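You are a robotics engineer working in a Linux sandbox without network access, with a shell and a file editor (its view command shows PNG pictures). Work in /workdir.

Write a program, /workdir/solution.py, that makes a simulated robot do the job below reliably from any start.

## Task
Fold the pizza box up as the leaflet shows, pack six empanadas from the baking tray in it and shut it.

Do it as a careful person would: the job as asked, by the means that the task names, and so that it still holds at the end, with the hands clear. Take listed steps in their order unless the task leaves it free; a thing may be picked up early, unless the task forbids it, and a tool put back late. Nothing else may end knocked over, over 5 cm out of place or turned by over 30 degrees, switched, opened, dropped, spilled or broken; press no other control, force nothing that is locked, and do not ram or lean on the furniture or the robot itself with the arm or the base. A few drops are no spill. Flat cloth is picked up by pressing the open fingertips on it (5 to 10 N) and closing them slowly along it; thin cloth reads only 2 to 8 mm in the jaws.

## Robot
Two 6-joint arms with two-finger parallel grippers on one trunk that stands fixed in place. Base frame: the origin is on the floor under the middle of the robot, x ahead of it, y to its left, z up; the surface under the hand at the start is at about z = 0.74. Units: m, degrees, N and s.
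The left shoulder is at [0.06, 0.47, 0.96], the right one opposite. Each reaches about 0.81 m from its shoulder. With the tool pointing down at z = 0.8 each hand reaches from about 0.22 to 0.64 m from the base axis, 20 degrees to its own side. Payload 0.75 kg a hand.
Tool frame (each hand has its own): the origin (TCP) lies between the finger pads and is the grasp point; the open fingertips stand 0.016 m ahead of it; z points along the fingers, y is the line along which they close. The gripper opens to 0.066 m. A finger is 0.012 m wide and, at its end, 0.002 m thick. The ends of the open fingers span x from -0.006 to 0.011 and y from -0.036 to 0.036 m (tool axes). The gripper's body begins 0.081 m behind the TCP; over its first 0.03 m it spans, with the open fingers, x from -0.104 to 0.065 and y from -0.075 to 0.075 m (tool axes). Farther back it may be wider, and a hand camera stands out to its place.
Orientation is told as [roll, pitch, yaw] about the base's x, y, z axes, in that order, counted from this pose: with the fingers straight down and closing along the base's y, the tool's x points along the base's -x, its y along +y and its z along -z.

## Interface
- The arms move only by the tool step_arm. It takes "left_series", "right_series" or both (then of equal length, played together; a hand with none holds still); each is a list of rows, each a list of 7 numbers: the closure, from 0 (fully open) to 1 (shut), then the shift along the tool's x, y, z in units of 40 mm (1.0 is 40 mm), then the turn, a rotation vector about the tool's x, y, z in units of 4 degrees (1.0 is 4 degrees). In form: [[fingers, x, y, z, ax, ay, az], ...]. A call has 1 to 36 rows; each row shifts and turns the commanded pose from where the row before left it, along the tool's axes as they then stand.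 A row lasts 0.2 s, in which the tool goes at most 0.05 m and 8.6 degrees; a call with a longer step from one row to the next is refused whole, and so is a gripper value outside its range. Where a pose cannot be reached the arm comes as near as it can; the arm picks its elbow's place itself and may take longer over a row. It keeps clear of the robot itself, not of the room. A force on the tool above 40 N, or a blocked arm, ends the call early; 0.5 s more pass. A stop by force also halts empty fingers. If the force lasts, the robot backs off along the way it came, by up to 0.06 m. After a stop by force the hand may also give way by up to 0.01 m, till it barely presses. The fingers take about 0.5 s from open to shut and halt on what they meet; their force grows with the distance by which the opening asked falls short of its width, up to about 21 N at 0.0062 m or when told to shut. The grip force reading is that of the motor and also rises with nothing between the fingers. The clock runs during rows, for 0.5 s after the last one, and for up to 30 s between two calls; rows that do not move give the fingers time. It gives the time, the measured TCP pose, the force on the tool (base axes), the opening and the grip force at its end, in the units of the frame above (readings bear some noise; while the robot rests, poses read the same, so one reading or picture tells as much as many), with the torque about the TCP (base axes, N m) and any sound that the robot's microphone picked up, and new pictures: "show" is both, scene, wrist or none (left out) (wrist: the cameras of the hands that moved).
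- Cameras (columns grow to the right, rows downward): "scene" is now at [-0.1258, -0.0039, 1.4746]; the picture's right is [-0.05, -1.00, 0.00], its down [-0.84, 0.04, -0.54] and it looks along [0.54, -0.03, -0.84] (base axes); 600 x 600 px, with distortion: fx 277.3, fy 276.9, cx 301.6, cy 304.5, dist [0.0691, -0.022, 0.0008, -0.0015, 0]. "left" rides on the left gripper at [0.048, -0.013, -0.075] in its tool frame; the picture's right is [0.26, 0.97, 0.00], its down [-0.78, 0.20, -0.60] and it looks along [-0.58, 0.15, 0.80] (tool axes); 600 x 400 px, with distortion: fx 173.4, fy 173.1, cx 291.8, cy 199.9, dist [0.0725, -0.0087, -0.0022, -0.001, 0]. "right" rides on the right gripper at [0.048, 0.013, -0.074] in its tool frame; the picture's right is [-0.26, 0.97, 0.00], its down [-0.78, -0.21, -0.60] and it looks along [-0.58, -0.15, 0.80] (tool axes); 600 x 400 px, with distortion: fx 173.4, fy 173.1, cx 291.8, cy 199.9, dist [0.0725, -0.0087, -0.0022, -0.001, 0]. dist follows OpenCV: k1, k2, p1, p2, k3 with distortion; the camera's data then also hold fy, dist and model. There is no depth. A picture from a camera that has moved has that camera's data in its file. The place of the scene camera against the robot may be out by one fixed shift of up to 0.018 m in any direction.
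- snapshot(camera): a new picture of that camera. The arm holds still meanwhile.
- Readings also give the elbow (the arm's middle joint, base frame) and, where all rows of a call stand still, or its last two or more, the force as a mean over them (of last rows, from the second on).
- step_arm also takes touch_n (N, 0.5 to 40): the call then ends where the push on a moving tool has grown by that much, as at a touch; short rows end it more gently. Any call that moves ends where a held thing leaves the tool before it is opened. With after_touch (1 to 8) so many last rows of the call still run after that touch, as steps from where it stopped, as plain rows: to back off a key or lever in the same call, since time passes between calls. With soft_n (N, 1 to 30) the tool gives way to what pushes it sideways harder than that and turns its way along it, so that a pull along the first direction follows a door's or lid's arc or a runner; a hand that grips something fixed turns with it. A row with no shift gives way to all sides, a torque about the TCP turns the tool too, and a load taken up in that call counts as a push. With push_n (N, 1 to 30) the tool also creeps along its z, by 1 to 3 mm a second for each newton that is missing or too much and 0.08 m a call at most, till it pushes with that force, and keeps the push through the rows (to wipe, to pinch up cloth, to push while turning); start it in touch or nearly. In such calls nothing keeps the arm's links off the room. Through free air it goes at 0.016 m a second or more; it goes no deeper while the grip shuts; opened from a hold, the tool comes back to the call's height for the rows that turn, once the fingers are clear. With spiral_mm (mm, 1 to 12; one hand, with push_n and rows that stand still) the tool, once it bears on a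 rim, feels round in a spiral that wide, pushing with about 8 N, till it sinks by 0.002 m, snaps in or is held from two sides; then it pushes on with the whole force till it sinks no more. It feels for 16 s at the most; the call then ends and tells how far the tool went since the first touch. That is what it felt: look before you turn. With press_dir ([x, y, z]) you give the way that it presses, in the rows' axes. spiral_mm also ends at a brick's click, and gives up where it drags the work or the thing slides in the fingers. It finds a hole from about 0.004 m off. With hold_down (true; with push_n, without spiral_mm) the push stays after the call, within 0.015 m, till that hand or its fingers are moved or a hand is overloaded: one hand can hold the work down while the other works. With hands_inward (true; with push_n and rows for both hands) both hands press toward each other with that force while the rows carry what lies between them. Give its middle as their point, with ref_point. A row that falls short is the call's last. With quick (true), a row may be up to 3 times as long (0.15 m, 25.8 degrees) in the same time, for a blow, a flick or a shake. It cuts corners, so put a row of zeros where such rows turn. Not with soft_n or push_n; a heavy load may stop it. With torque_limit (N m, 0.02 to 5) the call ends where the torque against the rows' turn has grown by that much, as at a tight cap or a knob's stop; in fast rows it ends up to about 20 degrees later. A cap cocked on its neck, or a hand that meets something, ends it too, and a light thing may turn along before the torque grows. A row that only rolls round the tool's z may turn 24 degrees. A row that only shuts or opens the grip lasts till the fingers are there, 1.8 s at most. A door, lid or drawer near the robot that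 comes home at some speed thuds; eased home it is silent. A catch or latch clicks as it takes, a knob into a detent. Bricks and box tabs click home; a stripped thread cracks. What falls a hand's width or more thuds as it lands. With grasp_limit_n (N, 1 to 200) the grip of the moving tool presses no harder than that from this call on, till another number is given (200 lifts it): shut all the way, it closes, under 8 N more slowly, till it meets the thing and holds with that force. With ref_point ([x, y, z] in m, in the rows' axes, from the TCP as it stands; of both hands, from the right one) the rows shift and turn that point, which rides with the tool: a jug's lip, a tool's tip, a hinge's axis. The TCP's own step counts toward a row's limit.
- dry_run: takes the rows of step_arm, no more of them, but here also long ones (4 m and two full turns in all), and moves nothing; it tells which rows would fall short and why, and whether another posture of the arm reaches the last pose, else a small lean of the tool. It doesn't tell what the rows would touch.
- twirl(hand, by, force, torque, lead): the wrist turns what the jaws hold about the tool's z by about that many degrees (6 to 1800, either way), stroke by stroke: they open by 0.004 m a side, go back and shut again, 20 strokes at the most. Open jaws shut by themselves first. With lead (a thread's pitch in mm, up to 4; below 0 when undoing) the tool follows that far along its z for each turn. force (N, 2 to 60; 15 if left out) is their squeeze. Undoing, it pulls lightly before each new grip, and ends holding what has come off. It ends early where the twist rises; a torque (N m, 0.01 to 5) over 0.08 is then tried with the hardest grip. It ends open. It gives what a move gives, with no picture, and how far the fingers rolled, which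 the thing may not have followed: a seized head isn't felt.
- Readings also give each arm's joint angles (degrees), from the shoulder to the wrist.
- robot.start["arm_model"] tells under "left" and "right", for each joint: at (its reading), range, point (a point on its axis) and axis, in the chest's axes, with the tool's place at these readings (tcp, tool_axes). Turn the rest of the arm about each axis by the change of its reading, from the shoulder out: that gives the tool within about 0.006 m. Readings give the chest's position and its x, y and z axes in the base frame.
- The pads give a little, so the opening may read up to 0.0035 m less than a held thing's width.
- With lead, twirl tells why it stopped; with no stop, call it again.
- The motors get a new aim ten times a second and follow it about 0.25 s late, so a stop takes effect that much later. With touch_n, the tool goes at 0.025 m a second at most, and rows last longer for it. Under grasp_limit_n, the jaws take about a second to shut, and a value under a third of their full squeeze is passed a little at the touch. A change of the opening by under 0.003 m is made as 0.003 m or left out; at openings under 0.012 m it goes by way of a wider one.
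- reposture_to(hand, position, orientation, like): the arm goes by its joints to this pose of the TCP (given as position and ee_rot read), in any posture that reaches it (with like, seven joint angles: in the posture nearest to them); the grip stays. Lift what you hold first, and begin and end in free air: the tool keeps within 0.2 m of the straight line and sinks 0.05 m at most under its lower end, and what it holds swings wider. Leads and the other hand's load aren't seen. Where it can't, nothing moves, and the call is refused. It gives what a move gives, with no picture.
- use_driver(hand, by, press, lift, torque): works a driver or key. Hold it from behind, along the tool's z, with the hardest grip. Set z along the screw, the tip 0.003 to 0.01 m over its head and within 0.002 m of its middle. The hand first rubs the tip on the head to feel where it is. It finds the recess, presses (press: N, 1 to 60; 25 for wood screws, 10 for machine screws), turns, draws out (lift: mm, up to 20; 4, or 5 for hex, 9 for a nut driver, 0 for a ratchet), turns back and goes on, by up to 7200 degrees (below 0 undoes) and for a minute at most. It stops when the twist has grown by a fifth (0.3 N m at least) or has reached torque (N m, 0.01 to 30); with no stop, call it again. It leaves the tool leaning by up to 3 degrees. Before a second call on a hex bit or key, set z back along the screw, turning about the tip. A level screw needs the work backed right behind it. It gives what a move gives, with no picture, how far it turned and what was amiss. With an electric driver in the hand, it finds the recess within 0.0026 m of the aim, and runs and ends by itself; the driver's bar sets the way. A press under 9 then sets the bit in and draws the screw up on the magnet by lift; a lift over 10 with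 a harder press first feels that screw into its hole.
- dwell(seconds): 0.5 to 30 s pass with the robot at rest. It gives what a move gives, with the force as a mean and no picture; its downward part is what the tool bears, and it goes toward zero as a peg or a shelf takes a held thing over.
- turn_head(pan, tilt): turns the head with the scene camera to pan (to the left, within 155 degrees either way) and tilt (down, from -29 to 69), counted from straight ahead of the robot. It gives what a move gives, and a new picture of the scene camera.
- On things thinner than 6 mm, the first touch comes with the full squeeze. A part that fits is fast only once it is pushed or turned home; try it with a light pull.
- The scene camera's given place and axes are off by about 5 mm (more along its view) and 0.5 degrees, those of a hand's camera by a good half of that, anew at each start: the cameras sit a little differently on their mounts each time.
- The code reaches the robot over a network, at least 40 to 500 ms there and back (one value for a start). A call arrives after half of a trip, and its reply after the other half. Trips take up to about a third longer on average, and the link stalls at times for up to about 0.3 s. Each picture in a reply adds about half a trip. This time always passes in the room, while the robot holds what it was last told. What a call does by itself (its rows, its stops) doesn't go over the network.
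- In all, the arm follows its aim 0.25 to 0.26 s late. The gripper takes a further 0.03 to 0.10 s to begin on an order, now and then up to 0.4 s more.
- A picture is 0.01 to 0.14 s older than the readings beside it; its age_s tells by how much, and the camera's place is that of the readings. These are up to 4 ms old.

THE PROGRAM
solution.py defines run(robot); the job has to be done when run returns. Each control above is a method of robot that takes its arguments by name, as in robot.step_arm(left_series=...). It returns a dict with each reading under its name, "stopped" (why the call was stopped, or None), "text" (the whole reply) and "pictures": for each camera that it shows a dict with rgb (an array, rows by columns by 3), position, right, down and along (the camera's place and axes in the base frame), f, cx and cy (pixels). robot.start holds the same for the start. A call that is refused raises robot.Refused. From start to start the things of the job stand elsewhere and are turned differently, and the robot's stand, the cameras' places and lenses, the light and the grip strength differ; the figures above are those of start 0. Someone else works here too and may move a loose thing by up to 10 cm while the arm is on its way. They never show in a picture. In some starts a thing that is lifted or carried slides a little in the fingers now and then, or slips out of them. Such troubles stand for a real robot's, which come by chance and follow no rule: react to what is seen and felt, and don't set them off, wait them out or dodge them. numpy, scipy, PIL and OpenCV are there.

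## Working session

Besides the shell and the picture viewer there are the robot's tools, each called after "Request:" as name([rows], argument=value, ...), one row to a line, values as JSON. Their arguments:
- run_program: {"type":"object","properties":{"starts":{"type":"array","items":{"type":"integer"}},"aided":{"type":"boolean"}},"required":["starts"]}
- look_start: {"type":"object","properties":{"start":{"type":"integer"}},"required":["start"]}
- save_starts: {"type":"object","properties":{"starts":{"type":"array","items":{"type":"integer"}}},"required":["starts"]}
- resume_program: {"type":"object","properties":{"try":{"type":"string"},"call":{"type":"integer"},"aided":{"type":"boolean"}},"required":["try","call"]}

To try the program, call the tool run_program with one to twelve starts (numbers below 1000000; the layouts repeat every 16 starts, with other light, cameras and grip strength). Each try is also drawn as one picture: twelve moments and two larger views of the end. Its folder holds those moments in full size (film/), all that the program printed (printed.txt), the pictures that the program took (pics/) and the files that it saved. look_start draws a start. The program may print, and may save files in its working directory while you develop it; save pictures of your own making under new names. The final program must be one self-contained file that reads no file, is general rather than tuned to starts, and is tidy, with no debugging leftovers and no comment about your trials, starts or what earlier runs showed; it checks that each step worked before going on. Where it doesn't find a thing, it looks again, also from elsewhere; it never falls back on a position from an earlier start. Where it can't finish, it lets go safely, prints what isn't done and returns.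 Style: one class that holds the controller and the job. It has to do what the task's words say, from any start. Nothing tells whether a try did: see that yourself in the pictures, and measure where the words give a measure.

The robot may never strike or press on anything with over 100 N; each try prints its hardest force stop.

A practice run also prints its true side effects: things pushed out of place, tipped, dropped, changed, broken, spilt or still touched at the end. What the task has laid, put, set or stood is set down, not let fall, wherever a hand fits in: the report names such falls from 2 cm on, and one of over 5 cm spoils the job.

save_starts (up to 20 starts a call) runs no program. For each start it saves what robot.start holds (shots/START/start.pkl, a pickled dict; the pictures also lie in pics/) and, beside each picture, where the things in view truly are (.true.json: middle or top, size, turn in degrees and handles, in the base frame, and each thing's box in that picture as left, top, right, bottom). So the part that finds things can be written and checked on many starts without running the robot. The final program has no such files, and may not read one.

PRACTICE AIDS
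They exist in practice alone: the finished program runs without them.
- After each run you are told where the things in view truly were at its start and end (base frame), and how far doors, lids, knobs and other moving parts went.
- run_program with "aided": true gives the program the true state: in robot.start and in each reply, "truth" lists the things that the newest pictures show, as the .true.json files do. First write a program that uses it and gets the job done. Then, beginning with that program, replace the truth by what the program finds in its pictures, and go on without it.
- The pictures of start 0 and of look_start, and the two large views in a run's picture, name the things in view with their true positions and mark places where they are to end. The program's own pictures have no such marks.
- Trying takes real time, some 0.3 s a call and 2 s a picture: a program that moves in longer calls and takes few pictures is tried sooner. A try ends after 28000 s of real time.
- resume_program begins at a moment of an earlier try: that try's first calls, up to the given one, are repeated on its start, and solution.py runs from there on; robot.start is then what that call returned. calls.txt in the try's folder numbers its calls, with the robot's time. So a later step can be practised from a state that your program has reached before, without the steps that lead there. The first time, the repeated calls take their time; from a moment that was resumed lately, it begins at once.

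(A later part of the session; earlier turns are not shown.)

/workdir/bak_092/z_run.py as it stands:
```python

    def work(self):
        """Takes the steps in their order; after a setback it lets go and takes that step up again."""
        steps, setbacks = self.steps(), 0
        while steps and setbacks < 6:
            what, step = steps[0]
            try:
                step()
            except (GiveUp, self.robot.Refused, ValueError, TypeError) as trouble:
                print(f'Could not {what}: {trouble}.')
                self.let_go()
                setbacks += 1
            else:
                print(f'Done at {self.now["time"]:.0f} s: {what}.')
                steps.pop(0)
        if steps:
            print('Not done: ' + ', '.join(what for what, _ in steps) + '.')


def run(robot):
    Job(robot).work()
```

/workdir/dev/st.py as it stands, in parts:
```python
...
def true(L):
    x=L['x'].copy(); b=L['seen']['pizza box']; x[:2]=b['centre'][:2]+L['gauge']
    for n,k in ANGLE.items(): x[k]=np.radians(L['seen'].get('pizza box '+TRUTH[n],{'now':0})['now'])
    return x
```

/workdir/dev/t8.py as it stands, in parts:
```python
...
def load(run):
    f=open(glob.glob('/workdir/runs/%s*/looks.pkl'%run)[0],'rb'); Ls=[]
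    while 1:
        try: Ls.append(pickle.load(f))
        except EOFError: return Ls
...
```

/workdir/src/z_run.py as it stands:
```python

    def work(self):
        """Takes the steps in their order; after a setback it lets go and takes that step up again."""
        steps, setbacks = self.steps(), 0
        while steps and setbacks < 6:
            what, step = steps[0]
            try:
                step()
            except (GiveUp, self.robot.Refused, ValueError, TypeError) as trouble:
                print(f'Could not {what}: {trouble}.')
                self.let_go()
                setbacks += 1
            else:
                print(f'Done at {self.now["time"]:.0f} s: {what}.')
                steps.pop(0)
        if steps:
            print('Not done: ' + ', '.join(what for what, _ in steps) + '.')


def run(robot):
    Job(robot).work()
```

View /tmp/a.png

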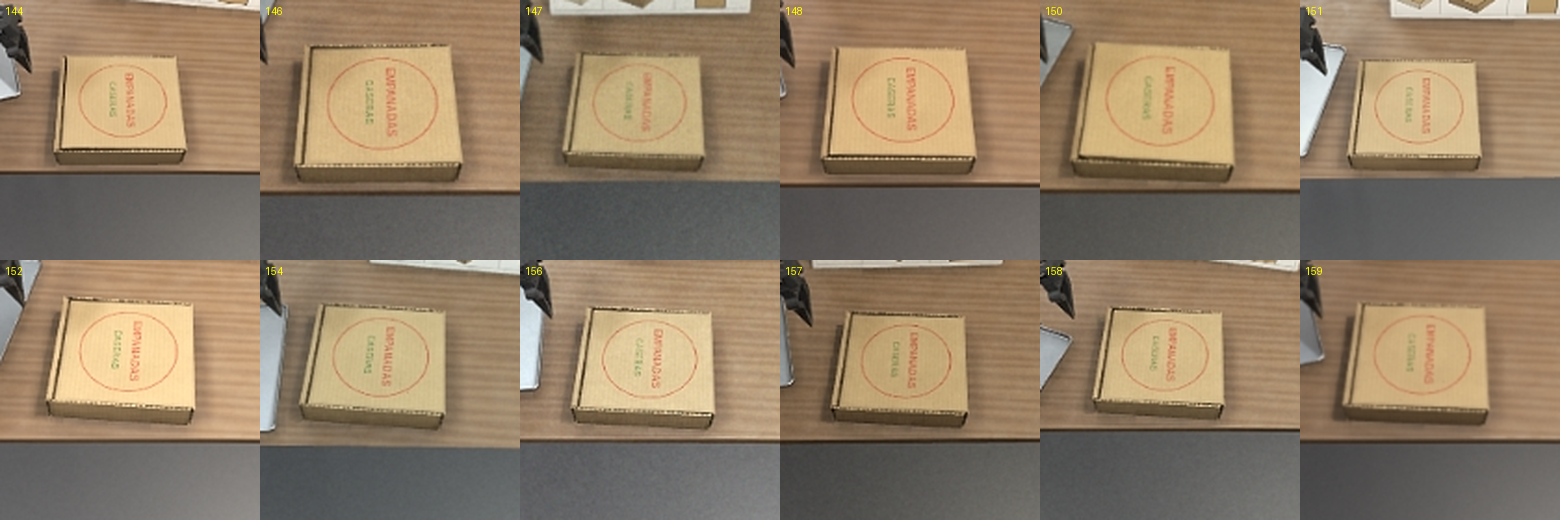

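```bash
cd /workdir; ls shots | tr '\n' ' '; ls shots/1 shots/1/pics; python3 -c "
import json
d=json.load(open('shots/1/pics/000_scene.true.json'))
print(json.dumps(d)[:3000])
"; cat src/a_head.py
```

```text
0 1 10 11 12 13 14 15 2 3 4 5 6 7 8 9 shots/1:
pics
start.pkl

shots/1/pics:
000_left.json
000_left.png
000_left.true.json
000_right.json
000_right.png
000_right.true.json
000_scene.json
000_scene.png
000_scene.true.json
{"time_s": 0.0, "things": [{"name": "pizza box", "centre": [0.304, -0.234, 0.741], "size": [0.213, 0.223, 0.003], "yaw": 135.0, "tilt": 0, "foot_top_z": [0.74, 0.743], "box": [319, 290, 411, 349]}, {"name": "empanada", "centre": [0.584, 0.068, 0.757], "size": [0.069, 0.038, 0.027], "yaw": 51.0, "tilt": 0, "foot_top_z": [0.744, 0.771], "box": [269, 262, 286, 272]}, {"name": "pizza box inside", "top": [0.303, -0.235, 0.743], "size": [0.186, 0.186], "yaw": 135.0}, {"name": "empanada", "centre": [0.588, 0.183, 0.757], "size": [0.069, 0.038, 0.027], "yaw": -138.0, "tilt": 0, "foot_top_z": [0.744, 0.771], "box": [238, 264, 253, 276]}, {"name": "empanada", "centre": [0.47, 0.058, 0.757], "size": [0.069, 0.038, 0.027], "yaw": 44.0, "tilt": 0, "foot_top_z": [0.744, 0.771], "box": [272, 282, 288, 295]}, {"name": "empanada", "centre": [0.643, 0.131, 0.757], "size": [0.069, 0.038, 0.026], "yaw": -127.0, "tilt": 0, "foot_top_z": [0.744, 0.77], "box": [251, 254, 267, 265]}, {"name": "empanada", "centre": [0.529, 0.121, 0.757], "size": [0.069, 0.038, 0.027], "yaw": -130.0, "tilt": 0, "foot_top_z": [0.744, 0.771], "box": [252, 274, 269, 286]}, {"name": "empanada", "centre": [0.525, 0.006, 0.757], "size": [0.069, 0.038, 0.026], "yaw": -140.0, "tilt": 0, "foot_top_z": [0.744, 0.77], "box": [283, 273, 298, 286]}, {"name": "pizza box front wall", "centre": [0.4, -0.137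, 0.741], "moves": "turns", "axis": [0.71, -0.71, 0.0], "pivot": [0.383, -0.155, 0.741], "now": -0.0, "shut_open": [90.0, 0.0], "box": [307, 284, 355, 327]}, {"name": "pizza box wall top", "centre": [0.42, -0.117, 0.741], "moves": "turns", "axis": [0.71, -0.71, 0.0], "pivot": [0.417, -0.12, 0.741], "now": 0.0, "shut_open": [90.0, 0.0], "box": [307, 284, 344, 318]}, {"name": "pizza box inner wall", "centre": [0.439, -0.098, 0.741], "handles": [[0.451, -0.087, 0.741]], "moves": "turns", "axis": [0.71, -0.71, 0.0], "pivot": [0.422, -0.115, 0.741], "now": 0.0, "shut_open": [90.0, 0.0], "box": [298, 278, 343, 317]}, {"name": "pizza box left front ear", "centre": [0.494, -0.229, 0.741], "handles": [[0.503, -0.206, 0.741]], "moves": "turns", "axis": [0.71, -0.71, 0.0], "pivot": [0.474, -0.25, 0.741], "now": -0.0, "shut_open": [90.0, 0.0], "box": [344, 277, 363, 291]}, {"name": "pizza box right front ear", "centre": [0.308, -0.044, 0.741], "handles": [[0.327, -0.031, 0.741]], "moves": "turns", "axis": [0.71, -0.71, 0.0], "pivot": [0.287, -0.064, 0.741], "now": -0.0, "shut_open": [90.0, 0.0], "box": [300, 318, 319, 336]}, {"name": "pizza box left side", "centre": [0.397, -0.326, 0.741], "moves": "turns", "axis": [-0.71, -0.71, 0.0], "pivot": [0.379, -0.309, 0.741], "now": 0.0, "shut_open": [90.0, 0.0], "box": [356, 283, 416, 324]}, {"name": "pizza box right side", "centre": [0.211, -0.141, 0.741], "moves": "turns", "axis": [0.71, 0.71, 0.0], "pivot": [0.229, -0.158, 0.741], "now": 0.0, "shut_open": [90.0, 0.0], "box": [311, 328, 348, 350]}, {"name": "pizza box back wall", "centre": [0.207, -0.33, 0.741], "moves
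"""Folds a pizza box from its flat blank, packs six empanadas in it and shuts it.

The box is a model of hinged panels that is fitted to the edges in the pictures, together with the errors of the
joints and cameras. The arms are soft, so each command is set off by what the joints will give under its load.
"""
import re
import cv2
import numpy as np
from scipy.spatial.transform import Rotation as Rot

X, Y, Z = np.eye(3)
DOWN = np.diag([-1.0, 1.0, -1.0])
SIDE = {'left': -1, 'right': 1}
UPPER = np.array([0.06, 0.0, 0.3])
FORE, HAND = 0.3, 0.1996
FLANGE = np.array([[0, 0, 1], [0, 1, 0], [-1, 0, 0.0]])
GIVE = np.radians([0.5, 0.27, 0.22, 0.5, 0.42, 2.0])
PLAY = np.radians([0.24, 0.2, 0.34, 0.16, 0.15, 0.2])
LOWEST, HIGHEST = np.radians([[-170, -100, -74, -170, 12, -170], [170, 66, 84, 170, 122, 170]])
WIDE = 0.066
TABLE = 0.74
CARD = 0.003


def unit(v):
    v = np.array(v, float)
    return v / np.linalg.norm(v)


def rot(axis, deg):
    return Rot.from_rotvec(unit(axis) * np.radians(deg)).as_matrix()


def spin(k, a):
    c, s = np.cos(a), np.sin(a)
    M = np.eye(3)
    i, j = (k + 1) % 3, (k + 2) % 3
    M[i, i] = M[j, j] = c
    M[j, i], M[i, j] = s, -s
    return M


def shoulder(h):
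    return np.array([0.06, -0.47 * SIDE[h], 0.96])


def frames(h, q):
    S = shoulder(h)
    A = spin(2, q[0])
    B = A @ spin(1, q[1])
    C = B @ spin(1, q[2])
    D = C @ spin(0, q[3])
    F = D @ spin(1, q[4])
    E = S + B @ UPPER
    W = E + C[:, 0] * FORE
    axes = np.array([A[:, 2], A[:, 1], B[:, 1], C[:, 0], D[:, 1], F[:, 0]])
    return W + F[:, 0] * HAND, F @ spin(0, q[5]) @ FLANGE, np.array([S, S, E, W, W, W]), axes


def fk(h, q):
    return frames(h, q)[:2]


def ik(h, p, R):
    d = p - R[:, 2] * HAND - shoulder(h)
    r, far, a = np.hypot(d[0], d[1]), np.linalg.norm(d), np.linalg.norm(UPPER)
    if far > a + FORE - 1e-4:
        return None
    rise = np.arctan2(d[2], r) + np.arccos((a * a + far * far - FORE ** 2) / (2 * a * far))
    q0, q1 = np.arctan2(d[1], d[0]), np.arctan2(UPPER[2], UPPER[0]) - rise
    q2 = -np.arctan2(d[2] - a * np.sin(rise), r - a * np.cos(rise)) - q1
    M = (spin(2, q0) @ spin(1, q1 + q2)).T @ R @ FLANGE.T
    return np.array([q0, q1, q2, np.arctan2(M[1, 0], -M[2, 0]), np.arccos(np.clip(M[0, 0], -1, 1)),
                     np.arctan2(M[0, 1], M[0, 2])])


def reachable(h, pose):
    q = ik(h, *pose)
    return q is not None and bool(((LOWEST < q) & (q < HIGHEST)).all())


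def nearest(h, pose):
    """That pose, drawn toward the middle of the arm's reach as far as it needs to be."""
    middle = np.array([0.38, -0.25 * SIDE[h], pose[0][2]])
    poses = ((pose[0] + (middle - pose[0]) * f, pose[1]) for f in np.arange(0, 1, 0.025))
    return next((p for p in poses if reachable(h, p) and p[0][0] > 0.22), pose)


def yielding(h, q, load=None):
    """How far the joints give way under the arm's weight and a load (force, tool point)."""
    P, R, pts, axes = frames(h, q)
    lever = lambda at, force: (np.cross(at - pts, force) * axes).sum(1)
    w, p = lever(pts[3], -Z), lever(P, -Z)
    give = np.radians([0, 2.1 * w[1] + 0.5 * p[1], 0.5 * w[2] + 0.6 * p[2], 2 * p[3], 0.1 + 1.5 * p[4], 0])
    return give if load is None else give + GIVE * lever(P + R @ load[1], load[0])


def between(a, b, step, turn, n=1):
    rv = Rot.from_matrix(a[1].T @ b[1]).as_rotvec()
    n = int(np.ceil(max(n, np.linalg.norm(b[0] - a[0]) / step, np.degrees(np.linalg.norm(rv)) / turn) - 1e-6))
    return [(a[0] + (b[0] - a[0]) * t, a[1] @ Rot.from_rotvec(rv * t).as_matrix()) for t in np.arange(1, n + 1) / n]


def tip(side=0, width=0.0):
    """The end of one finger's pad (side 1 or -1) or the point between them, in the tool frame."""
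    return np.array([0.0025, side * width / 2, 0.016])


def at(point, R, t=tip()):
    """The pose that puts the tool point t at this place."""
    return np.array(point, float) - R @ t, R


def tool(z, y):
    z = unit(z)
    y = unit(y - z * (y @ z))
    return np.c_[np.cross(y, z), y, z]


def leaning(h, p, least=0):
    """The hand's natural posture at a place: fingers down, leaning outward as far as the reach needs."""
    v = (p - shoulder(h)) * [1, 1, 0]
    a = max(np.radians(least), np.arcsin(np.clip((np.linalg.norm(v) - 0.535) / 0.2156, 0, 0.75)))
    return tool(unit(v) * np.sin(a) - Z * np.cos(a), np.cross(Z, v))


def rim(length, d, angle, lean):
    """A raised panel's edge from a fingertip that stands d inside its crease: across the jaws, and up the finger."""
    a, b = np.radians([angle, lean])
    u, v = d + length * np.cos(a) + CARD / 2 * np.sin(a), length * np.sin(a) - CARD / 2 * (1 + np.cos(a))
    return u * np.cos(b) + v * np.sin(b), v * np.cos(b) - u * np.sin(b)


def span(length, d, angle, lean):
    """The opening at which the other finger then holds the panel at that angle."""
    if angle <= lean + 90:
        return rim(length, d, angle, lean)[0]
    a, b = np.radians([angle, lean])
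    return (d * np.sin(a) + CARD / 2 * (1 + np.cos(a))) / np.sin(a - b)
```

Request:
look_start(start=17)

```text
time: 0.0
left_position: [0.3278, 0.1324, 1.0203]
left_ee_rot: [1.0, 0.8, -0.2]
left_wrist_force: [0.2, -0.1, 0.7]
left_torque: [0.01, -0.01, 0.0]
left_opening: 0.0659
left_grip_force: 0.0
left_joint angles: [51.6, 15.1, 0.0, 77.6, 0.0, 88.7, 51.4]
left_elbow: [0.1438, 0.364, 1.234]
right_position: [0.3905, -0.1452, 0.9443]
right_ee_rot: [-0.9, 0.8, 0.2]
right_wrist_force: [-0.7, -0.1, 0.2]
right_torque: [0.03, 0.03, -0.04]
right_opening: 0.0659
right_grip_force: 0.1
right_joint angles: [44.5, 23.7, 0.0, 79.1, 0.0, 78.4, 44.2]
right_elbow: [0.1851, -0.3471, 1.2109]
chest position: [0.0, 0.0001, 0.9598]
chest axes: [[1.0, 0.0, 0.0], [0.0, 1.0, 0.0], [0.0, 0.0, 1.0]]
head pan, tilt: [-10.8, 55.6]
pictures: runs/093_start17/pics/000_scene.png, runs/093_start17/pics/000_right.png, runs/093_start17/pics/000_left.png
```

```bash
cd /workdir; ls runs/093_start17 runs/093_start17/pics; python3 - <<'E'
from PIL import Image
import json
d='runs/093_start17/pics/'
a=Image.open(d+'000_scene.png').convert('RGB')
W=Image.new('RGB',(1700,900))
W.paste(a.crop((150,110,550,440)).resize((1091,900),Image.LANCZOS),(0,0))
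W.paste(Image.open(d+'000_right.png'),(1100,0)); W.paste(Image.open(d+'000_left.png'),(1100,410))
W.save('/tmp/a.png')
for t in json.load(open('shots/1/pics/000_scene.true.json'))['things']:
    if 'pizza' not in t['name'] and 'empa' not in t['name']: print(t)
E
cat src/b_see.py
```

```text
runs/093_start17:
pics

runs/093_start17/pics:
000_left.json
000_left.png
000_right.json
000_right.png
000_scene.json
000_scene.png


# ---- the blank: each panel's parent and outline (mm, anticlockwise, its first edge the crease)
def blank():
    panels = {'base': (None, [(-106.5, -112), (106.5, -112), (106.5, 111.3), (-106.5, 111.3)]),
              'front': ('base', [(-107.5, 111.3), (107.5, 111.3), (107.5, 160), (-107.5, 160)]),
              'top': ('front', [(-106, 160), (106, 160), (106, 167), (-106, 167)]),
              'inner': ('top', [(-103, 167), (103, 167), (102, 214.8), (-102, 214.8)]),
              'back': ('base', [(106.5, -112), (-106.5, -112), (-106.5, -162.5), (106.5, -162.5)]),
              'lid': ('back', [(101, -162.5), (-101, -162.5), (-101, -372), (101, -372)]),
              'flap': ('lid', [(97, -372), (-97, -372), (-86, -414), (86, -414)])}
    paired = {'side': ('base', [(106.5, 108), (106.5, -109), (156, -109), (156, 108)]),
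              'front ear': ('side', [(109.3, 108), (154, 108), (154, 147), (143.2, 168), (109.3, 168)]),
              'back ear': ('side', [(154, -109), (109.8, -109), (109.8, -164.8), (143, -164.8), (154, -146)]),
              'wing': ('lid', [(101, -169), (101, -367), (143, -351), (143, -213), (135, -194), (122, -177.5),
                               (112, -171)])}
    for name, (parent, outline) in paired.items():
        for s in (1, -1):
            order = outline if s > 0 else outline[1::-1] + outline[:1:-1]
            panels[name, s] = ((parent, s) if parent in paired else parent), [(s * x, y) for x, y in order]
    return {k: (parent, np.c_[np.array(o) / 1000, np.zeros(len(o))]) for k, (parent, o) in panels.items()}


PANELS = blank()
NAMES = list(PANELS)
PARENT = np.array([NAMES.index(p) if p else 0 for p, _ in PANELS.values()])
CREASE = np.array([o[0] for _, o in PANELS.values()])
AXIS = np.array([unit(o[1] - o[0]) for _, o in PANELS.values()])
CROSS = np.cross(np.eye(3)[None], AXIS[:, None])


def outlines():
    """Points along the panels' edges, and each panel's edges as lines with the inside below zero."""
    points, lines = [], np.zeros((len(NAMES), 7, 3))
    for i, (_, outline) in enumerate(PANELS.values()):
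        for j, (a, b) in enumerate(zip(outline, np.roll(outline, -1, 0))):
            along, length = unit(b - a), np.linalg.norm(b - a)
            out = np.cross(along, Z)
            lines[i, j] = out[0], out[1], -out @ a
            shared = any(PARENT[k] == i and AXIS[k] @ along < -0.999 and abs((CREASE[k] - a) @ out) < 0.001
                         for k in range(1, len(NAMES)))
            if not shared and length > 0.01:
                points += [np.r_[i, j == 0, a + along * d, along, out] for d in np.arange(0.004, length - 0.003, 0.006)]
    points = np.array(points)
    points[(points[:, 3] > 0.2147) & (abs(abs(points[:, 2]) - 0.059) < 0.017), 3] += 0.0031
    return points[:, 0].astype(int), points[:, 1] > 0, points[:, 2:5], points[:, 5:8], points[:, 8:], lines


OWNER, FOLD, SPOT, ALONG, OUT, LINES = outlines()

# The estimate: the box (x, y, yaw, height), its creases, the joints' offsets, and for each camera
# its lasting error and that of one picture.
ANGLE = {name: 3 + i for i, name in enumerate(NAMES) if i}
OFFSET = {'left': slice(18, 24), 'right': slice(24, 30)}
MOUNT = {'left': slice(30, 36), 'right': slice(36, 42), 'scene': slice(42, 48)}
JITTER = {'left': slice(48, 54), 'right': slice(54, 60), 'scene': slice(60, 66)}
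# Views of the flat blank: the hand's place on it, its lean outward and aside, and its yaw.
VIEWS = {'right': [(-0.02, -0.14, 0.24, -20, 10, -20), (-0.1, -0.22, 0.24, -10, -20, 80), (0.02, -0.32, 0.1, 0, 40, 80),
                   (-0.04, -0.18, 0.1, 20, 40, 70), (0.06, -0.16, 0.1, -20, -40, 70), (-0.1, 0.02, 0.1, -20, -10, -20),
                   (0.04, -0.02, 0.1, 40, -40, -30), (-0.08, -0.14, 0.18, 40, -20, -90), (0.1, -0.2, 0.18, 30, 40, -90),
                   (-0.04, -0.32, 0.14, -20, 40, -30)],
         'left': [(0.02, 0.2, 0.24, 10, -20, -70), (-0.02, 0, 0.24, 40, -20, 80), (-0.1, 0.02, 0.14, 20, 40, 80),
                  (0, 0.12, 0.08, 20, -40, 90), (-0.08, 0.22, 0.08, -10, -30, 50), (-0.08, 0.22, 0.14, 40, -30, 30),
                  (-0.1, 0.12, 0.14, 10, 40, -20), (0.04, 0.18, 0.1, 10, -30, -90), (-0.04, 0.2, 0.1, -20, -30, -50),
                  (0.04, 0.24, 0.08, 40, -40, -40)]}
AREA, CELL = np.array([[0.05, 0.85], [-0.75, 0.65]]), 0.002


def placed(x):
    """Each panel's turn and shift from the flat blank to the base frame."""
    a = x[3:18, None, None]
    turns = np.eye(3) + np.sin(a) * CROSS + (1 - np.cos(a)) * CROSS @ CROSS
    R, t = [spin(2, x[2])], [np.array([x[0], x[1], TABLE + CARD / 2 + x[3]])]
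    for H, c, k in zip(turns[1:], CREASE[1:], PARENT[1:]):
        t.append(t[k] + R[k] @ (c - H @ c))
        R.append(R[k] @ H)
    return np.array(R), np.array(t)


def prepare(name, picture, pose=None, cast=0.0):
    """A picture with its camera's data (against the tool, if on a hand) and the layers in which edges are sought."""
    rgb = (picture['rgb'] * np.exp([-cast / 2, 0, cast / 2])).astype(np.float32)
    p, R = np.array(picture['position']), np.array([picture[k] for k in ('right', 'down', 'along')]).T
    if pose:
        p, R = pose[1].T @ (p - pose[0]), pose[1].T @ R
    grey = cv2.GaussianBlur(rgb.mean(2), (0, 0), 0.7)
    r, g, b = np.log(cv2.GaussianBlur(rgb, (0, 0), 1.0) + 4).transpose(2, 0, 1)
    hidden = r - b < np.interp(grey, [30, 60, 90, 150, 170], [0.9, 0.45, 0.22, 0.1, -1])
    hidden = cv2.dilate(hidden.astype(np.uint8), np.ones((3, 3)))
    hidden = cv2.morphologyEx(hidden, cv2.MORPH_OPEN, np.ones((7, 7)))
    return dict(picture, name=name, p=p, R=R, q=ik(name, *pose) if pose else None, warm=r - b,
                layers=np.dstack([np.log(grey + 8), g - (r + b) / 2, 1 - hidden]).astype(np.float32))


def camera(view, x):
    error = x[MOUNT[view['name']]] + x[JITTER[view['name']]]
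    p, R = view['p'] + error[:3], cv2.Rodrigues(error[3:])[0] @ view['R']
    if view['q'] is None:
        return p, R
    P, T = fk(view['name'], view['q'] + x[OFFSET[view['name']]])
    return P + T @ p, T @ R


def project(view, x, points):
    p, R = camera(view, x)
    c = (points - p) @ R
    u, v = c[:, :2].T / np.maximum(c[:, 2], 1e-3)
    k1, k2, p1, p2 = view['dist'][:4]
    r = np.minimum(u * u + v * v, 5)
    g = 1 + k1 * r + k2 * r * r
    return np.c_[view['f'] * (u * g + 2 * p1 * u * v + p2 * (r + 2 * u * u)) + view['cx'],
                 view['fy'] * (v * g + p1 * (r + 2 * v * v) + 2 * p2 * u * v) + view['cy']]


def trace(view, x, reach=4):
    """The edges that a view should show, and how much like an edge the picture is across each (half pixels)."""
    R, t = placed(x)
    eye, own = camera(view, x)[0], R[OWNER]
    sight = eye - np.einsum('nij,nj->ni', own, SPOT) - t[OWNER]
    local = np.einsum('nji,nj->ni', own, sight)
    face, other = local[:, 2], np.einsum('ni,ni->n', R[PARENT[OWNER], :, 2], sight)
    bent = x[3 + OWNER]
    inside = (face > 0) & (other > 0)
    across = np.where(inside, np.tan(np.minimum(bent, 2) / 2), -np.sin(bent / 2)) * FOLD
    up = np.where(FOLD, np.where(inside, 1, -np.cos(bent / 2)), -np.sign(face * (local * OUT).sum(1)))
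    spots = SPOT + CARD / 2 * (up[:, None] * Z - across[:, None] * OUT)
    points = np.einsum('nij,nj->ni', own, spots) + t[OWNER]
    start, way = np.einsum('kji,kj->ki', R, eye - t), np.einsum('kji,nj->nki', R, points - eye)
    depth = -start[:, 2] / np.where(way[..., 2] == 0, 1e-9, way[..., 2])
    hit = start + way * depth[..., None] + Z
    hit = (np.einsum('nki,kei->nke', hit, LINES) <= 0).all(2) & (depth > 0) & (OWNER[:, None] != np.arange(len(R)))
    alone = ~(hit & (depth > 1)).any(1) & ~(FOLD & (face * other > 0))
    spots[:, 2] = np.where(FOLD | alone | (own[:, 2, 2] > 0.99), spots[:, 2], np.sign(face) * CARD / 2)
    points = np.einsum('nij,nj->ni', own, spots) + t[OWNER]
    uv = project(view, x, points)
    along = project(view, x, points + np.einsum('nij,nj->ni', own, ALONG) * 1e-4) - uv
    length = np.linalg.norm(along, axis=1, keepdims=True) + 1e-12
    along /= length
    normal = along[:, ::-1] * [1, -1] * -np.sign(face)[:, None]
    keep = (~(hit & (depth < 1)).any(1) & (~FOLD | (bent > 0.5)) & (length[:, 0] > 0.008)
            & (abs(uv * 2 / view['rgb'].shape[1::-1] - 1) < 1 + reach / 300).all(1))
    if keep.sum() == 0:
        return None
    uv, along, normal, alone = uv[keep], along[keep], normal[keep], alone[keep, None]
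    grid = uv[:, None] + normal[:, None] * np.arange(-reach - 2, reach + 2.1, 0.5)[:, None]
    grey, hue, clear = (sum(cv2.remap(view['layers'], (grid + k * along[:, None]).astype(np.float32), None,
                                      cv2.INTER_LINEAR) for k in (-1.5, 0, 1.5)) / 3).transpose(2, 0, 1)
    step, tint = abs(grey[:, 2:-6] - grey[:, 6:-2]), hue[:, :-8] - hue[:, 8:]
    clear = np.minimum(clear[:, :-8], clear[:, 8:]) > 0.99
    strength = np.where(alone, np.maximum(0.6 * step / 0.15 + 0.6 * tint / 0.06, 0), step / 0.15)
    faint = (FOLD & inside)[keep]
    strength[faint] = np.hypot(strength[faint], 0.4)
    return dict(view=view, owner=OWNER[keep], spots=spots[keep], uv=uv, normal=normal, clear=clear,
                strength=strength * clear, weight=np.minimum(length[keep, 0] * 15, 1) * np.where(faint, 0.6, 1))


def shifted(edges, x):
    """How far (pixels) the traced edges lie across themselves under another estimate."""
    R, t = placed(x)
    points = np.einsum('nij,nj->ni', R[edges['owner']], edges['spots']) + t[edges['owner']]
    return ((project(edges['view'], x, points) - edges['uv']) * edges['normal']).sum(1)


def linear(views, x, root, reach):
    """Edge strengths of all views, with the edges' shift for each of the directions in root."""
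    traced = [e for e in (trace(v, x, reach) for v in views) if e]
    J = np.array([np.concatenate([shifted(e, x + d * 1e-4) for e in traced]) / 1e-4 for d in root.T]).T
    return J, *(np.concatenate([e[k] for e in traced]) for k in ('strength', 'clear', 'weight'))


def likeness(strength, clear, blur):
    table = np.where(clear, np.tanh(strength), 0.3).astype(np.float32)
    return cv2.GaussianBlur(cv2.dilate(table, np.ones((1, 2 * int(blur) + 1))), (0, 1), 2 * blur)


def search(views, x, root, z, reach, wide):
    """The best guess near x + root z, by rounds of random draws."""
    J, strength, clear, weight = linear(views, x + root @ z, root, reach)
    _, size, ways = np.linalg.svd(J, full_matrices=False)
    ways = ways[size > 0.4 * np.sqrt(len(J))]
    if not len(ways):
        return z
    A, rng = (J @ ways.T).astype(np.float32), np.random.default_rng(0)
    mean, cov, rows = np.zeros(len(ways)), np.eye(len(ways)) * wide ** 2, np.arange(len(J))
    for blur in np.geomspace(max(reach / 8, 1), 0.6, 6):
        table = likeness(strength, clear, blur)
        draws = rng.multivariate_normal(mean, cov, 1200)
        draws[0] = mean
        k = np.clip((draws.astype(np.float32) @ A.T + reach) * 2 + 0.5, 0, 4 * reach).astype(int)
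        score = table[rows, k] @ weight - 1.0 * ((z + draws @ ways) ** 2).sum(1)
        best = draws[np.argsort(-score)[:30]]
        mean, cov = best[:5].mean(0), np.atleast_2d(np.cov(best.T)) + 0.05 * cov
    return z + mean @ ways


def refine(views, x, root, z):
    """Least squares onto the nearest edges; gives the step, its covariance and the share of edges found."""
    for reach, scale in ((4, 1.5), (3, 0.8), (2, 0.5)):
        J, strength, clear, weight = linear(views, x + root @ z, root, reach)
        k = np.arange(-reach, reach + 0.1, 0.5)
        j = np.argmax((strength * np.exp(-0.5 * (k / reach) ** 2))[:, 1:-1], 1) + 1
        a, b, c = (strength[np.arange(len(j)), j + d] for d in (-1, 0, 1))
        gap = k[j] + 0.25 * np.clip((a - c) / np.minimum(a - 2 * b + c, -1e-6), -2, 2)
        found = (b > 0.45) & (b >= np.maximum(a, c)) & (np.minimum(a, c) > 0)
        step = np.zeros(len(z))
        for _ in range(4):
            w = weight * found * np.tanh(b) / (scale ** 2 + (gap - J @ step) ** 2) / 4
            info = J.T @ (J * w[:, None]) + np.eye(len(z))
            step = np.linalg.solve(info, J.T @ (w * gap) - z)
        z = z + step
    seen = weight * clear[:, 2 * reach]
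    return z, np.linalg.inv(info), seen @ (found & (abs(gap - J @ step) < 1.2)) / (seen.sum() + 10)


def agreement(views, x):
    traced = [e for e in (trace(v, x, 1) for v in views) if e]
    return sum((e['weight'] * e['clear'][:, 2]) @ (np.tanh(e['strength'].max(1)) - 0.5) for e in traced)


def match(views, x, cov, guesses=()):
    """Fits the estimate to the pictures, trying each guess at some creases' angles (degrees by name).

    Gives it with its covariance and the share of the edges that were found."""
    x, cov = x.copy(), cov.copy()
    for view in views:
        cov[JITTER[view['name']], JITTER[view['name']]] = np.diag([0.0007] * 3 + [0.003] * 3) ** 2
    for name in {name for guess in guesses for name in guess}:
        cov[ANGLE[name], ANGLE[name]] = 0.07 ** 2
    size, ways = np.linalg.eigh(cov)
    root = ways[:, size > 1e-12] * np.sqrt(size[size > 1e-12])
    if not any(trace(view, x) for view in views):
        return x, cov, 0
    z, tried = search(views, x, root, search(views, x, root, np.zeros(root.shape[1]), 36, 1), 12, 0.3), []
    for guess in guesses:
        k, y = [ANGLE[name] for name in guess], x.copy()
        y[k] = np.radians(list(guess.values())) - root[k] @ z
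        w = refine(views, y, root, search(views, y, root, z, 12, 0.6))[0]
        tried.append((agreement(views, y + root @ w) - 6 * abs(y[k] + root[k] @ w - x[k]).mean(), y, w))
    if tried:
        _, x, z = max(tried, key=lambda t: t[0])
    z, known, share = refine(views, x, root, z)
    x, cov = x + root @ z, root @ known @ root.T
    x[48:], cov[48:], cov[:, 48:] = 0, 0, 0
    return x, cov, share


def from_above(view, x, image, z, cell):
    """The picture as laid on a level plane; rows run along the base's x, columns along its y."""
    u, v = np.meshgrid(np.arange(*AREA[0], cell), np.arange(*AREA[1], cell), indexing='ij')
    uv = project(view, x, np.c_[u.ravel(), v.ravel(), np.full(u.size, z)])
    return cv2.remap(image, uv.reshape(*u.shape, 2).astype(np.float32), None, cv2.INTER_LINEAR)


def colour_cast(view, x):
    """How much warmer than they are a camera shows the card and the wood around the box."""
    layers = np.dstack([view['warm'], view['rgb'].mean(2)]).astype(np.float32)
    i, j = ((x[:2] - AREA[:, 0]) / 0.01).astype(int)
    near = from_above(view, x, layers, TABLE, 0.01)[max(0, i - 10):i + 10, max(0, j - 30):j + 15]
    warm, grey = near.transpose(2, 0, 1)
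    return np.median(warm[grey >= 0.7 * np.percentile(grey, 90)]) - 0.4


def locate(view, x, yaws, cell=0.005):
    """Where on the table the box's shape, as now folded, best covers what looks like card."""
    layers = np.dstack([view['layers'], view['warm']])
    grey, hue, clear, warm = from_above(view, x, layers, TABLE, cell).transpose(2, 0, 1)
    brown = (clear > 0.9) & (warm > 0.2)
    card = np.clip((grey - np.median(grey[brown])) / 0.4, -0.5, 0.5)
    card += np.clip((hue - np.median(hue[brown])) / 0.08, -1, 1)
    card, eye, found = np.where(brown, card, 0).astype(np.float32), camera(view, x)[0], []
    for yaw in yaws:
        shape = np.zeros((201, 201), np.float32)
        for (_, outline), R, t in zip(PANELS.values(), *placed(np.r_[x[:2], yaw, x[3:]])):
            corners = outline @ R.T + t - eye
            corners = (eye + corners * (TABLE - eye[2]) / corners[:, 2:])[:, :2] - x[:2]
            cv2.fillConvexPoly(shape, np.round(corners[:, ::-1] / cell + 100).astype(np.int32), 1)
        score = cv2.filter2D(card, -1, shape - cv2.GaussianBlur(shape, (0, 0), 5), borderType=cv2.BORDER_CONSTANT)
        found.append((score.max(), *(AREA[:, 0] + np.array(np.unravel_index(score.argmax(), score.shape)) * cell), yaw))
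    return np.r_[max(found)[1:], x[3:]]


def crust(view, x):
    """The map of the table, in cells of CELL, of what has the colour of baked dough."""
    layers = np.dstack([view['warm'], view['rgb'][..., 0]]).astype(np.float32)
    warm, red = from_above(view, x, layers, TABLE + 0.015, CELL).transpose(2, 0, 1)
    wood = (warm > 0.2) & (red > 70)
    if wood.any():
        wood = (warm > min(0.55, np.median(warm[wood])) + 0.21) & (red > 0.72 * np.median(red[wood]))
    mask = wood.astype(np.uint8)
    gleams = [c for c in cv2.findContours(mask, cv2.RETR_LIST, cv2.CHAIN_APPROX_NONE)[0]
              if cv2.contourArea(c) * CELL ** 2 < 0.0008]
    for outline in gleams:
        cv2.drawContours(mask, [outline], 0, 1, -1)
    return cv2.morphologyEx(mask, cv2.MORPH_OPEN, np.ones((4, 4)))


def pastries(mask, neck=3):
    """The single empanadas on that map: each one's middle, the direction of its length and its width."""
    found = []
    for outline in cv2.findContours(mask, cv2.RETR_EXTERNAL, cv2.CHAIN_APPROX_NONE)[0]:
        points = outline[:, 0, ::-1] * CELL + AREA[:, 0]
        m = cv2.moments(cv2.convexHull(outline))
        way = spin(2, 0.5 * np.arctan2(2 * m['mu11'], m['mu02'] - m['mu20']))[:2, :2]
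        low, high = (points @ way).min(0), (points @ way).max(0)
        if (abs(high - low - [0.06, 0.034]) < [0.022, 0.017]).all() and m['m00'] * CELL ** 2 > 0.0006:
            found.append((np.r_[way @ (low + high) / 2, TABLE], np.r_[way[:, 0], 0], high[1] - low[1]))
        elif neck < 9 and 0.0018 < cv2.contourArea(outline) * CELL ** 2 < 0.013:
            blob = cv2.drawContours(np.zeros_like(mask), [outline], 0, 1, -1)
            cores = cv2.distanceTransform(blob, cv2.DIST_L2, 5) > neck
            owner = cv2.distanceTransformWithLabels((~cores).astype(np.uint8), cv2.DIST_L2, 5)[1]
            for k in np.unique(owner):
                found += pastries(blob * (owner == k), neck + 1)
    return found
```

View /tmp/a.png

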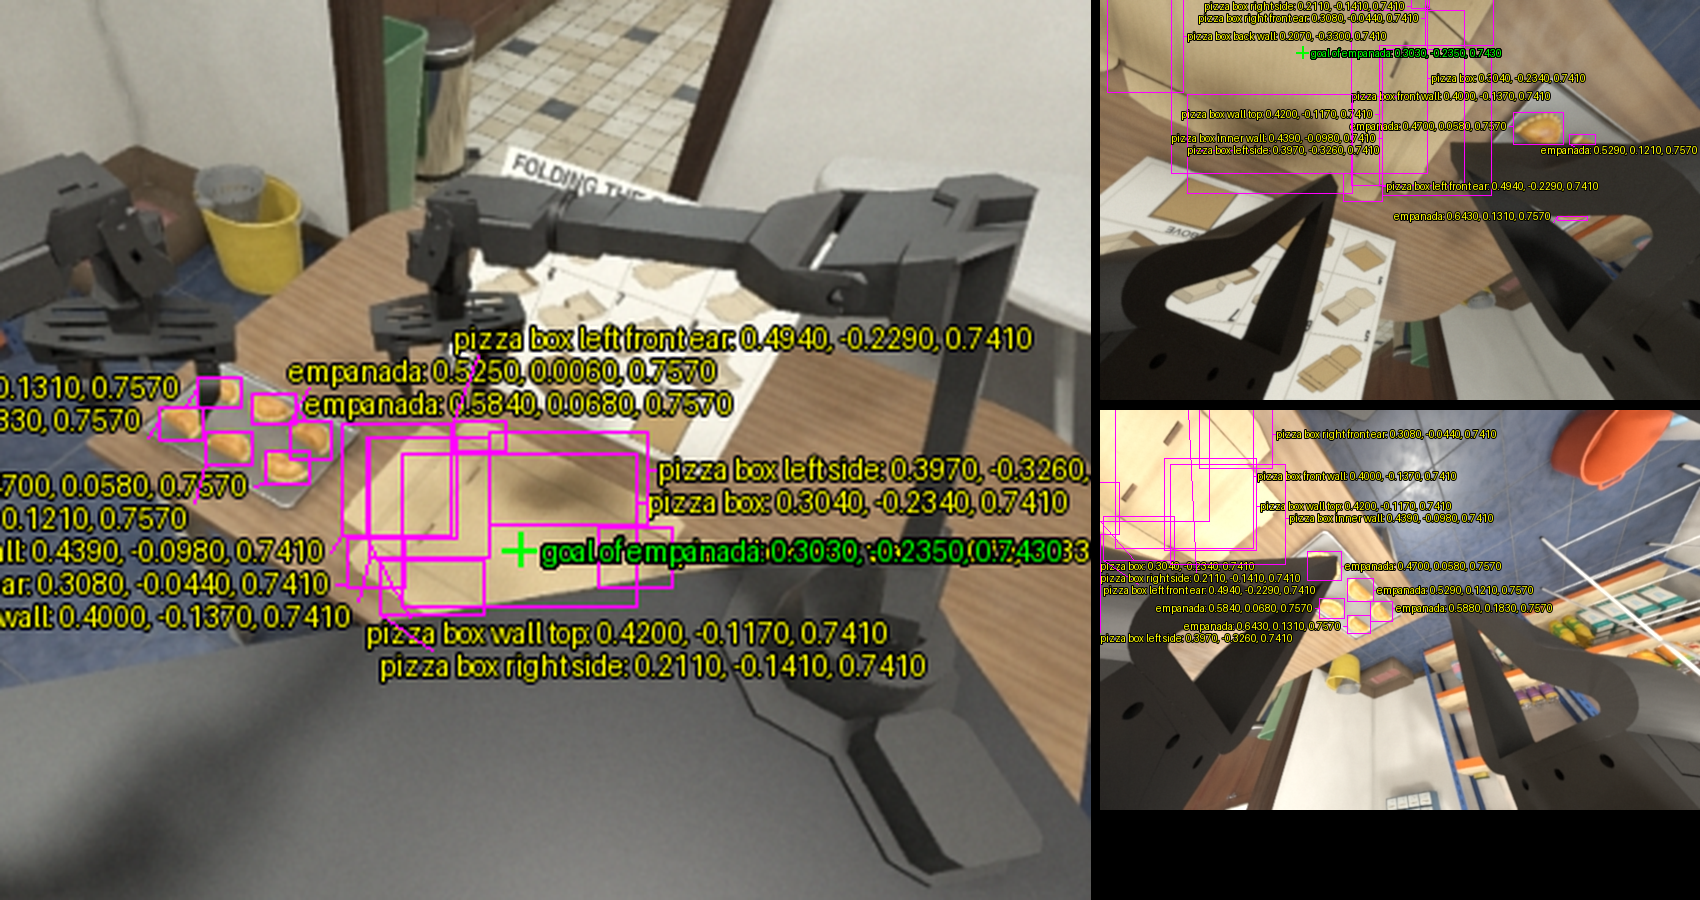

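```bash
cd /workdir; ls -d runs/*start1 runs/*start17 runs/*start33 2>/dev/null; grep -ho '"name": "[^"]*"' shots/*/pics/*.true.json | sort | uniq -c | sort -rn | grep -v pizza; ls dev; cat dev/mock.py; cat mk.sh; cat dev/dbg.py
```

```text
runs/002_start1
runs/093_start17
    288 "name": "empanada"
     42 "name": "baking tray"
base0.py
base1.py
bundle.py
cal.pkl
core.py
dbg.py
emp.pkl
exp1.py
fitk.py
fitsag.py
fitsag2.py
fitsag3.py
fitw.py
fold.py
geo.py
kin.py
lid.py
mock.py
mock2.py
mont.py
mos2.py
mosaic.py
pnp.pkl
pnp.py
see.py
st.py
sub.py
t.py
t1.py
t10.py
t11.py
t12.py
t13.py
t14.py
t15.py
t16.py
t17.py
t2.py
t2x.py
t3.py
t4.py
t5.py
t6.py
t7.py
t8.py
t9.py
t_hoist.py
t_multi.py
t_old1.py
t_retry.py
t_roll.py
t_shut.py
two.py
import glob,sys,pickle,traceback,os
exec(''.join(open(f).read() for f in sorted(glob.glob('/workdir/src/[a-y]_*.py'))))
class Refused(Exception): pass
class Mock:
    Refused=Refused
    def __init__(s,st):
        s.start=pickle.load(open(f'/workdir/shots/{st}/start.pkl','rb')); s.now=dict(s.start); s.rows=0; s.calls=0; s.bad={}
        s.p={h:(np.array(s.now[h+'_position']),Rot.from_euler('xyz',s.now[h+'_ee_rot'],degrees=True).as_matrix()@DOWN) for h in SIDE}
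    def out(s):
        for h in SIDE:
            q=ik(h,*s.p[h]); p,R=s.p[h] if q is None else fk(h,q+yielding(h,q))
            low=min((p+R@tip(k,s.now[h+'_opening']))[2] for k in(1,-1)); p=p+Z*max(0,TABLE+0.002-low)
            s.now[h+'_position']=p; s.now[h+'_ee_rot']=Rot.from_matrix(R@DOWN).as_euler('xyz',degrees=True)
        s.now['stopped']=None; s.now['text']=''; return dict(s.now)
    def flag(s,what):
        st=[f.name for f in traceback.extract_stack() if f.name not in('<module>','step_arm','play','go','flag','<lambda>')]
        s.bad.setdefault('>'.join(st)+' '+what[0],what[1:])
    def step_arm(s,**k):
        s.calls+=1
        for h in SIDE:
            for r in k.get(h+'_series',[]):
                p,R=s.p[h]; r=np.array(r); assert np.linalg.norm(r[1:4])*0.04<=0.05 and np.linalg.norm(r[4:])*4<=8.6
                s.p[h]=p+R@r[1:4]*0.04,R@Rot.from_rotvec(np.radians(r[4:]*4)).as_matrix(); s.rows+=1
                s.now[h+'_opening']=max((1-r[0])*WIDE,s.floor())
                if not reachable(h,s.p[h]): q=ik(h,*s.p[h]); s.flag((h+' reach',s.p[h][0].round(3),None if q is None else np.degrees(q).round()))
                body=lambda h:s.p[h][0]-s.p[h][1][:,2]*0.11
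                d=np.linalg.norm(body('left')-body('right'))
                if d<0.17: s.flag(('near',round(d,3)))
        return s.out()
    def floor(s):
        names=[f.name for f in traceback.extract_stack()]
        return 0.008 if 'roll' in names else 0.035 if {'take','put'}&set(names) else 0.002
    def reposture_to(s,hand,position,orientation,like):
        s.p[hand]=np.array(position),Rot.from_euler('xyz',orientation,degrees=True).as_matrix()@DOWN; return s.out()
    def turn_head(s,**k): pass
    def dwell(s,**k): return s.out()
class M(Job):
    def note(s,*a): pass
    show=probe=trail=spotted=note
    def look(s,*h,guesses=()): s.n+=1+len(h); s.share=0.7; return True
    def view(s,name): s.n+=1; return name
    def survey(s):
        for h in SIDE: s.park(h)
    def coax(s,h,x): Job.coax(s,h,x); s.clicks+=0.5
    def stock(s,h,n):
        o,c=Job.stock(s,h,n); return o,lambda m,half: len(GONE) if half==0.1 else 0
    def lift(s,*a,**k): Job.lift(s,*a,**k); return 56
def crust(view,x): return np.zeros((400,700),np.uint8)
def pastries(mask):
    T=json.load(open(f'/workdir/shots/{ST}/pics/000_scene.true.json'))['things']
    E=[(np.r_[t['centre'][:2],TABLE],rot(Z,t['yaw'])@X,0.036) for t in T if t['name']=='empanada']
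    return [e for i,e in enumerate(E) if i not in GONE]
import json
for ST in map(int,sys.argv[1:]):
    r=Mock(ST); j=M(r); j.n=0; GONE=set(); j.x[:3]=(0.304,-0.234,-0.785) if ST%16==1 else (0.43,-0.1,0.1*(ST%2))
    def put(*a):
        ok=Job.put(j,*a); return ok
    take=j.take
    def take2(h,place,*a):
        f=take(h,place,*a); T=json.load(open(f'/workdir/shots/{ST}/pics/000_scene.true.json'))['things']
        GONE.add(int(np.argmin([np.linalg.norm(t['centre'][:2]-place[:2]) for t in T if t['name']=='empanada']))); return f
    j.take=take2
    for what,step in j.steps():
        try: step()
        except GiveUp as e: print(ST,'GIVEUP',what,e,[f.name+':%d'%f.lineno for f in traceback.extract_tb(e.__traceback__)][1:])
    print(ST,'calls',r.calls,'rows',r.rows,'pics',j.n)
    for k,v in r.bad.items(): print('  ',k,*v)
#!/bin/bash
# usage: mk.sh [test file [run mark]]
cd /workdir; cat src/[a-y]_*.py > solution.py
if [ -z "$1" ]; then sed -i -E '/^ *self\.(show|note|trail|probe|spotted)\(/d' solution.py; cat src/z_run.py >> solution.py; else cat dev/dbg.py >> solution.py
if [ -n "$2" ]; then python3 - "$2" "$3" <<'P'
import json,sys,re,glob,pickle
d=glob.glob('/workdir/runs/%s'%sys.argv[1])[0]; m=sys.argv[2]
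if m[0]=='L':
    f=open(d+'/looks.pkl','rb')
    for _ in range(int(m[1:])+1): L=pickle.load(f)
    st=dict(x=L['x'].tolist(),gauge=L['gauge'].tolist()); t=L.get('time',0)
else: st=json.load(open(d+'/states.json'))[m]; t=st.pop('time')
open('/workdir/solution.py','a').write('STATE=%r\n'%st)
print(d,t,[l[:60] for l in open(d+'/calls.txt') if l.split()[1:2]==['%.1f'%t]])
P
fi; cat $1 >> solution.py; fi
python3 -c "import ast;ast.parse(open('/workdir/solution.py').read())"


import pickle, json
TRUTH={'front':'front wall','top':'wall top','inner':'inner wall','back':'back wall','lid':'lid','flap':'lid flap'}
for _s,_n in ((1,'left '),(-1,'right ')):
    for _a,_b in (('side','side'),('front ear','front ear'),('back ear','back ear'),('wing','lid wing')): TRUTH[_a,_s]=_n+_b
SHORT={k:(k if isinstance(k,str) else ''.join(w[0] for w in k[0].split())+'+-'[k[1]<0]) for k in TRUTH}
_match=match; LAST={}
def match(*a,**k):
    r=_match(*a,**k); LAST['share']=r[2]; LAST['n']=LAST.get('n',0)+1; return r
class Dev(Job):
    def __init__(s,robot,state=None):
        Job.__init__(s,robot); s.seen={}; s.looks=[]; s.count={}; s.buf=[]; s.gauge=np.zeros(2); s.states={}; s.logf=open('log.txt','w'); s.calls=0
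        if state:
            s.casts={k:[0.0]*5 for k in MOUNT}
            for k,v in state.items(): setattr(s,k,np.array(v) if isinstance(v,list) else v)
            for h in SIDE: s.resync(h)
            for h in SIDE: s.reposture(h,s.pose(h)[0]+Z*0.003,s.pose(h)[1])
    def log(s,*a): print(*a,file=s.logf,flush=True)
    def note(s,t): s.buf.append(t)
    def mark(s,name):
        s.states[name]=dict(time=s.now['time'],x=s.x.tolist(),gauge=s.gauge.tolist(),casts={k:[float(c) for c in v] for k,v in s.casts.items()},**{k:np.array(getattr(s,k)).tolist() for k in ('food',) if hasattr(s,k)}); json.dump(s.states,open('states.json','w')); s.log('== %s t=%.1f'%(name,s.now['time']))
    def play(s,plans,**k):
        ok=Job.play(s,plans,**k)
        ex=[l for l in s.now['text'].split('\n') if not l.startswith(('time','left_','right_','chest','head','stops so far','left joints','right joints'))]
        if ex: s.note('>>%s'%[e[:300] if 'reach' in e else 'slip' if 'left the tool' in e else 'FORCE' if 'passed its' in e else e[:70] for e in ex])
        return ok
    def view(s,name):
        v=Job.view(s,name); s.count[name]=s.count.get(name,0)+1
        for x in s.now.get('truth',[]): s.seen[x['name']]=dict(x,t=s.now['time'])
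        s.vs=getattr(s,'vs',[])[-3:]+[dict(name=name,pose=s.read(name) if name in SIDE else None,pic={k:(cv2.imencode('.png',a)[1] if k=='rgb' else a) for k,a in s.now['pictures'][name].items()},truth=s.now.get('truth'))]
        return v
    def ang(s,n): return s.seen.get('pizza box '+TRUTH[n],{'now':0})['now']
    def survey(s):
        Job.survey(s)
        if 'pizza box' in s.seen: s.gauge=s.x[:2]-s.seen['pizza box']['centre'][:2]
        s.log('survey',(s.gauge*1000).round(1),*[np.degrees(s.x[OFFSET[h]]).round(1) for h in SIDE],*[(s.x[MOUNT[h]][:3]*1000).round(1) for h in MOUNT],round(s.x[3]*1000,1),'cast',*['%.2f'%np.median(c) for c in s.casts.values()])
    def look(s,*hands,guesses=()):
        x0=s.x.copy(); LAST['n']=0; ok=Job.look(s,*hands,guesses=guesses); moved={n for g in guesses for n in g}; b=s.seen.get('pizza box')
        with open('looks.pkl','ab') as f: pickle.dump(dict(time=s.now['time'],x0=x0,x=s.x.copy(),guesses=guesses,views=s.vs[-1-len(hands):],seen=dict(s.seen),gauge=s.gauge),f)
        s.looks.append(0)
        if s.buf: s.log('   ',' '.join(s.buf)); s.buf=[]
        an=' '.join('%s=%.0f'%(SHORT[n],s.angle(n))+('[%.0f]'%s.ang(n) if b else '') for n in ANGLE if n in (moved or {}) or b and abs(s.angle(n)-s.ang(n))>4)
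        s.log('L%d t%.0f %s%.2f%s (%.0f %.0f %.1f)'%(len(s.looks)-1,s.now['time'],''.join(h[0] for h in hands),LAST['share'],'*'*(LAST['n']-1),*s.x[:2]*1000,np.degrees(s.x[2])),'e(%.0f %.0f %.0f)'%(*(s.x[:2]-s.gauge-b['centre'][:2])*1000,(np.degrees(s.x[2])-b['yaw'])%360-180) if b else '',an)
        return ok
    def trail(s,h,a,w,P,n,side):
        T=s.point(h,tip(side,s.width(h))); s.note('%d:%.0f/%.0f/%.0f,%.0f'%(a,(s.width(h)-w)*1000,s.now[h+'_grip_force'],s.force(h)[2],np.linalg.norm(s.force(h))))
    def probe(s,h,*names):
        if not PROBE: return
        r=s.robot.snapshot(camera=h); T={x['name']:x for x in r.get('truth',[])}; b=T.get('pizza box')
        s.note('[%s %s]'%(' '.join('%.0f'%T['pizza box '+TRUTH[n]]['now'] if 'pizza box '+TRUTH[n] in T else '?' for n in names),b and '%.0f,%.0f'%tuple((b['centre'][:2]+s.gauge-s.x[:2])*1000)))
    def spotted(s,p,u):
        E=[t for t in s.now.get('truth',[]) if t['name']=='empanada']
        if E:
            e=min(E,key=lambda e:np.linalg.norm(e['centre'][:2]-p[:2])); d=(p[:2]-e['centre'][:2])*1000
            s.note('emp(%.0f %.0f) d(%.0f %.0f %.0f)'%(*p[:2]*1000,*d,(np.degrees(np.arctan2(u[1],u[0]))-e['yaw']+90)%180-90))
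    def show(s,tag,h,side=0):
        t=tip(side,s.width(h)); f=lambda v:'(%s)'%' '.join('%.0f'%x for x in v); c,B=s.box()
        s.log('   ',tag,h[0],'tip',f((s.point(h,t)-c)@B*1000),'err',f((s.point(h,t)-s.aim[h][0]-s.aim[h][1]@t)*1000),'F',f(s.force(h)),'w%.1f/%.0f g%.0f'%(s.width(h)*1000,s.jaws[h]*1000,s.now[h+'_grip_force']),*s.buf); s.buf=[]
    def steps_from(s,a,b=99):
        try:
            for i,(what,step) in list(enumerate(s.steps()))[a:b+1]:
                for k in range(2):
                    try: step(); break
                    except (GiveUp,s.robot.Refused) as e:
                        import traceback
                        s.log('GIVEUP',what,e,*[f.name for f in traceback.extract_tb(e.__traceback__)][1:]); s.let_go()
                else: return
                s.log('   ',*s.buf); s.buf=[]; s.mark(str(i))
        except Exception as e:
            import traceback; s.log('ERROR',traceback.format_exc()[-900:])
        finally: s.log('   ',*s.buf)
STATE=None; PROBE=True
```

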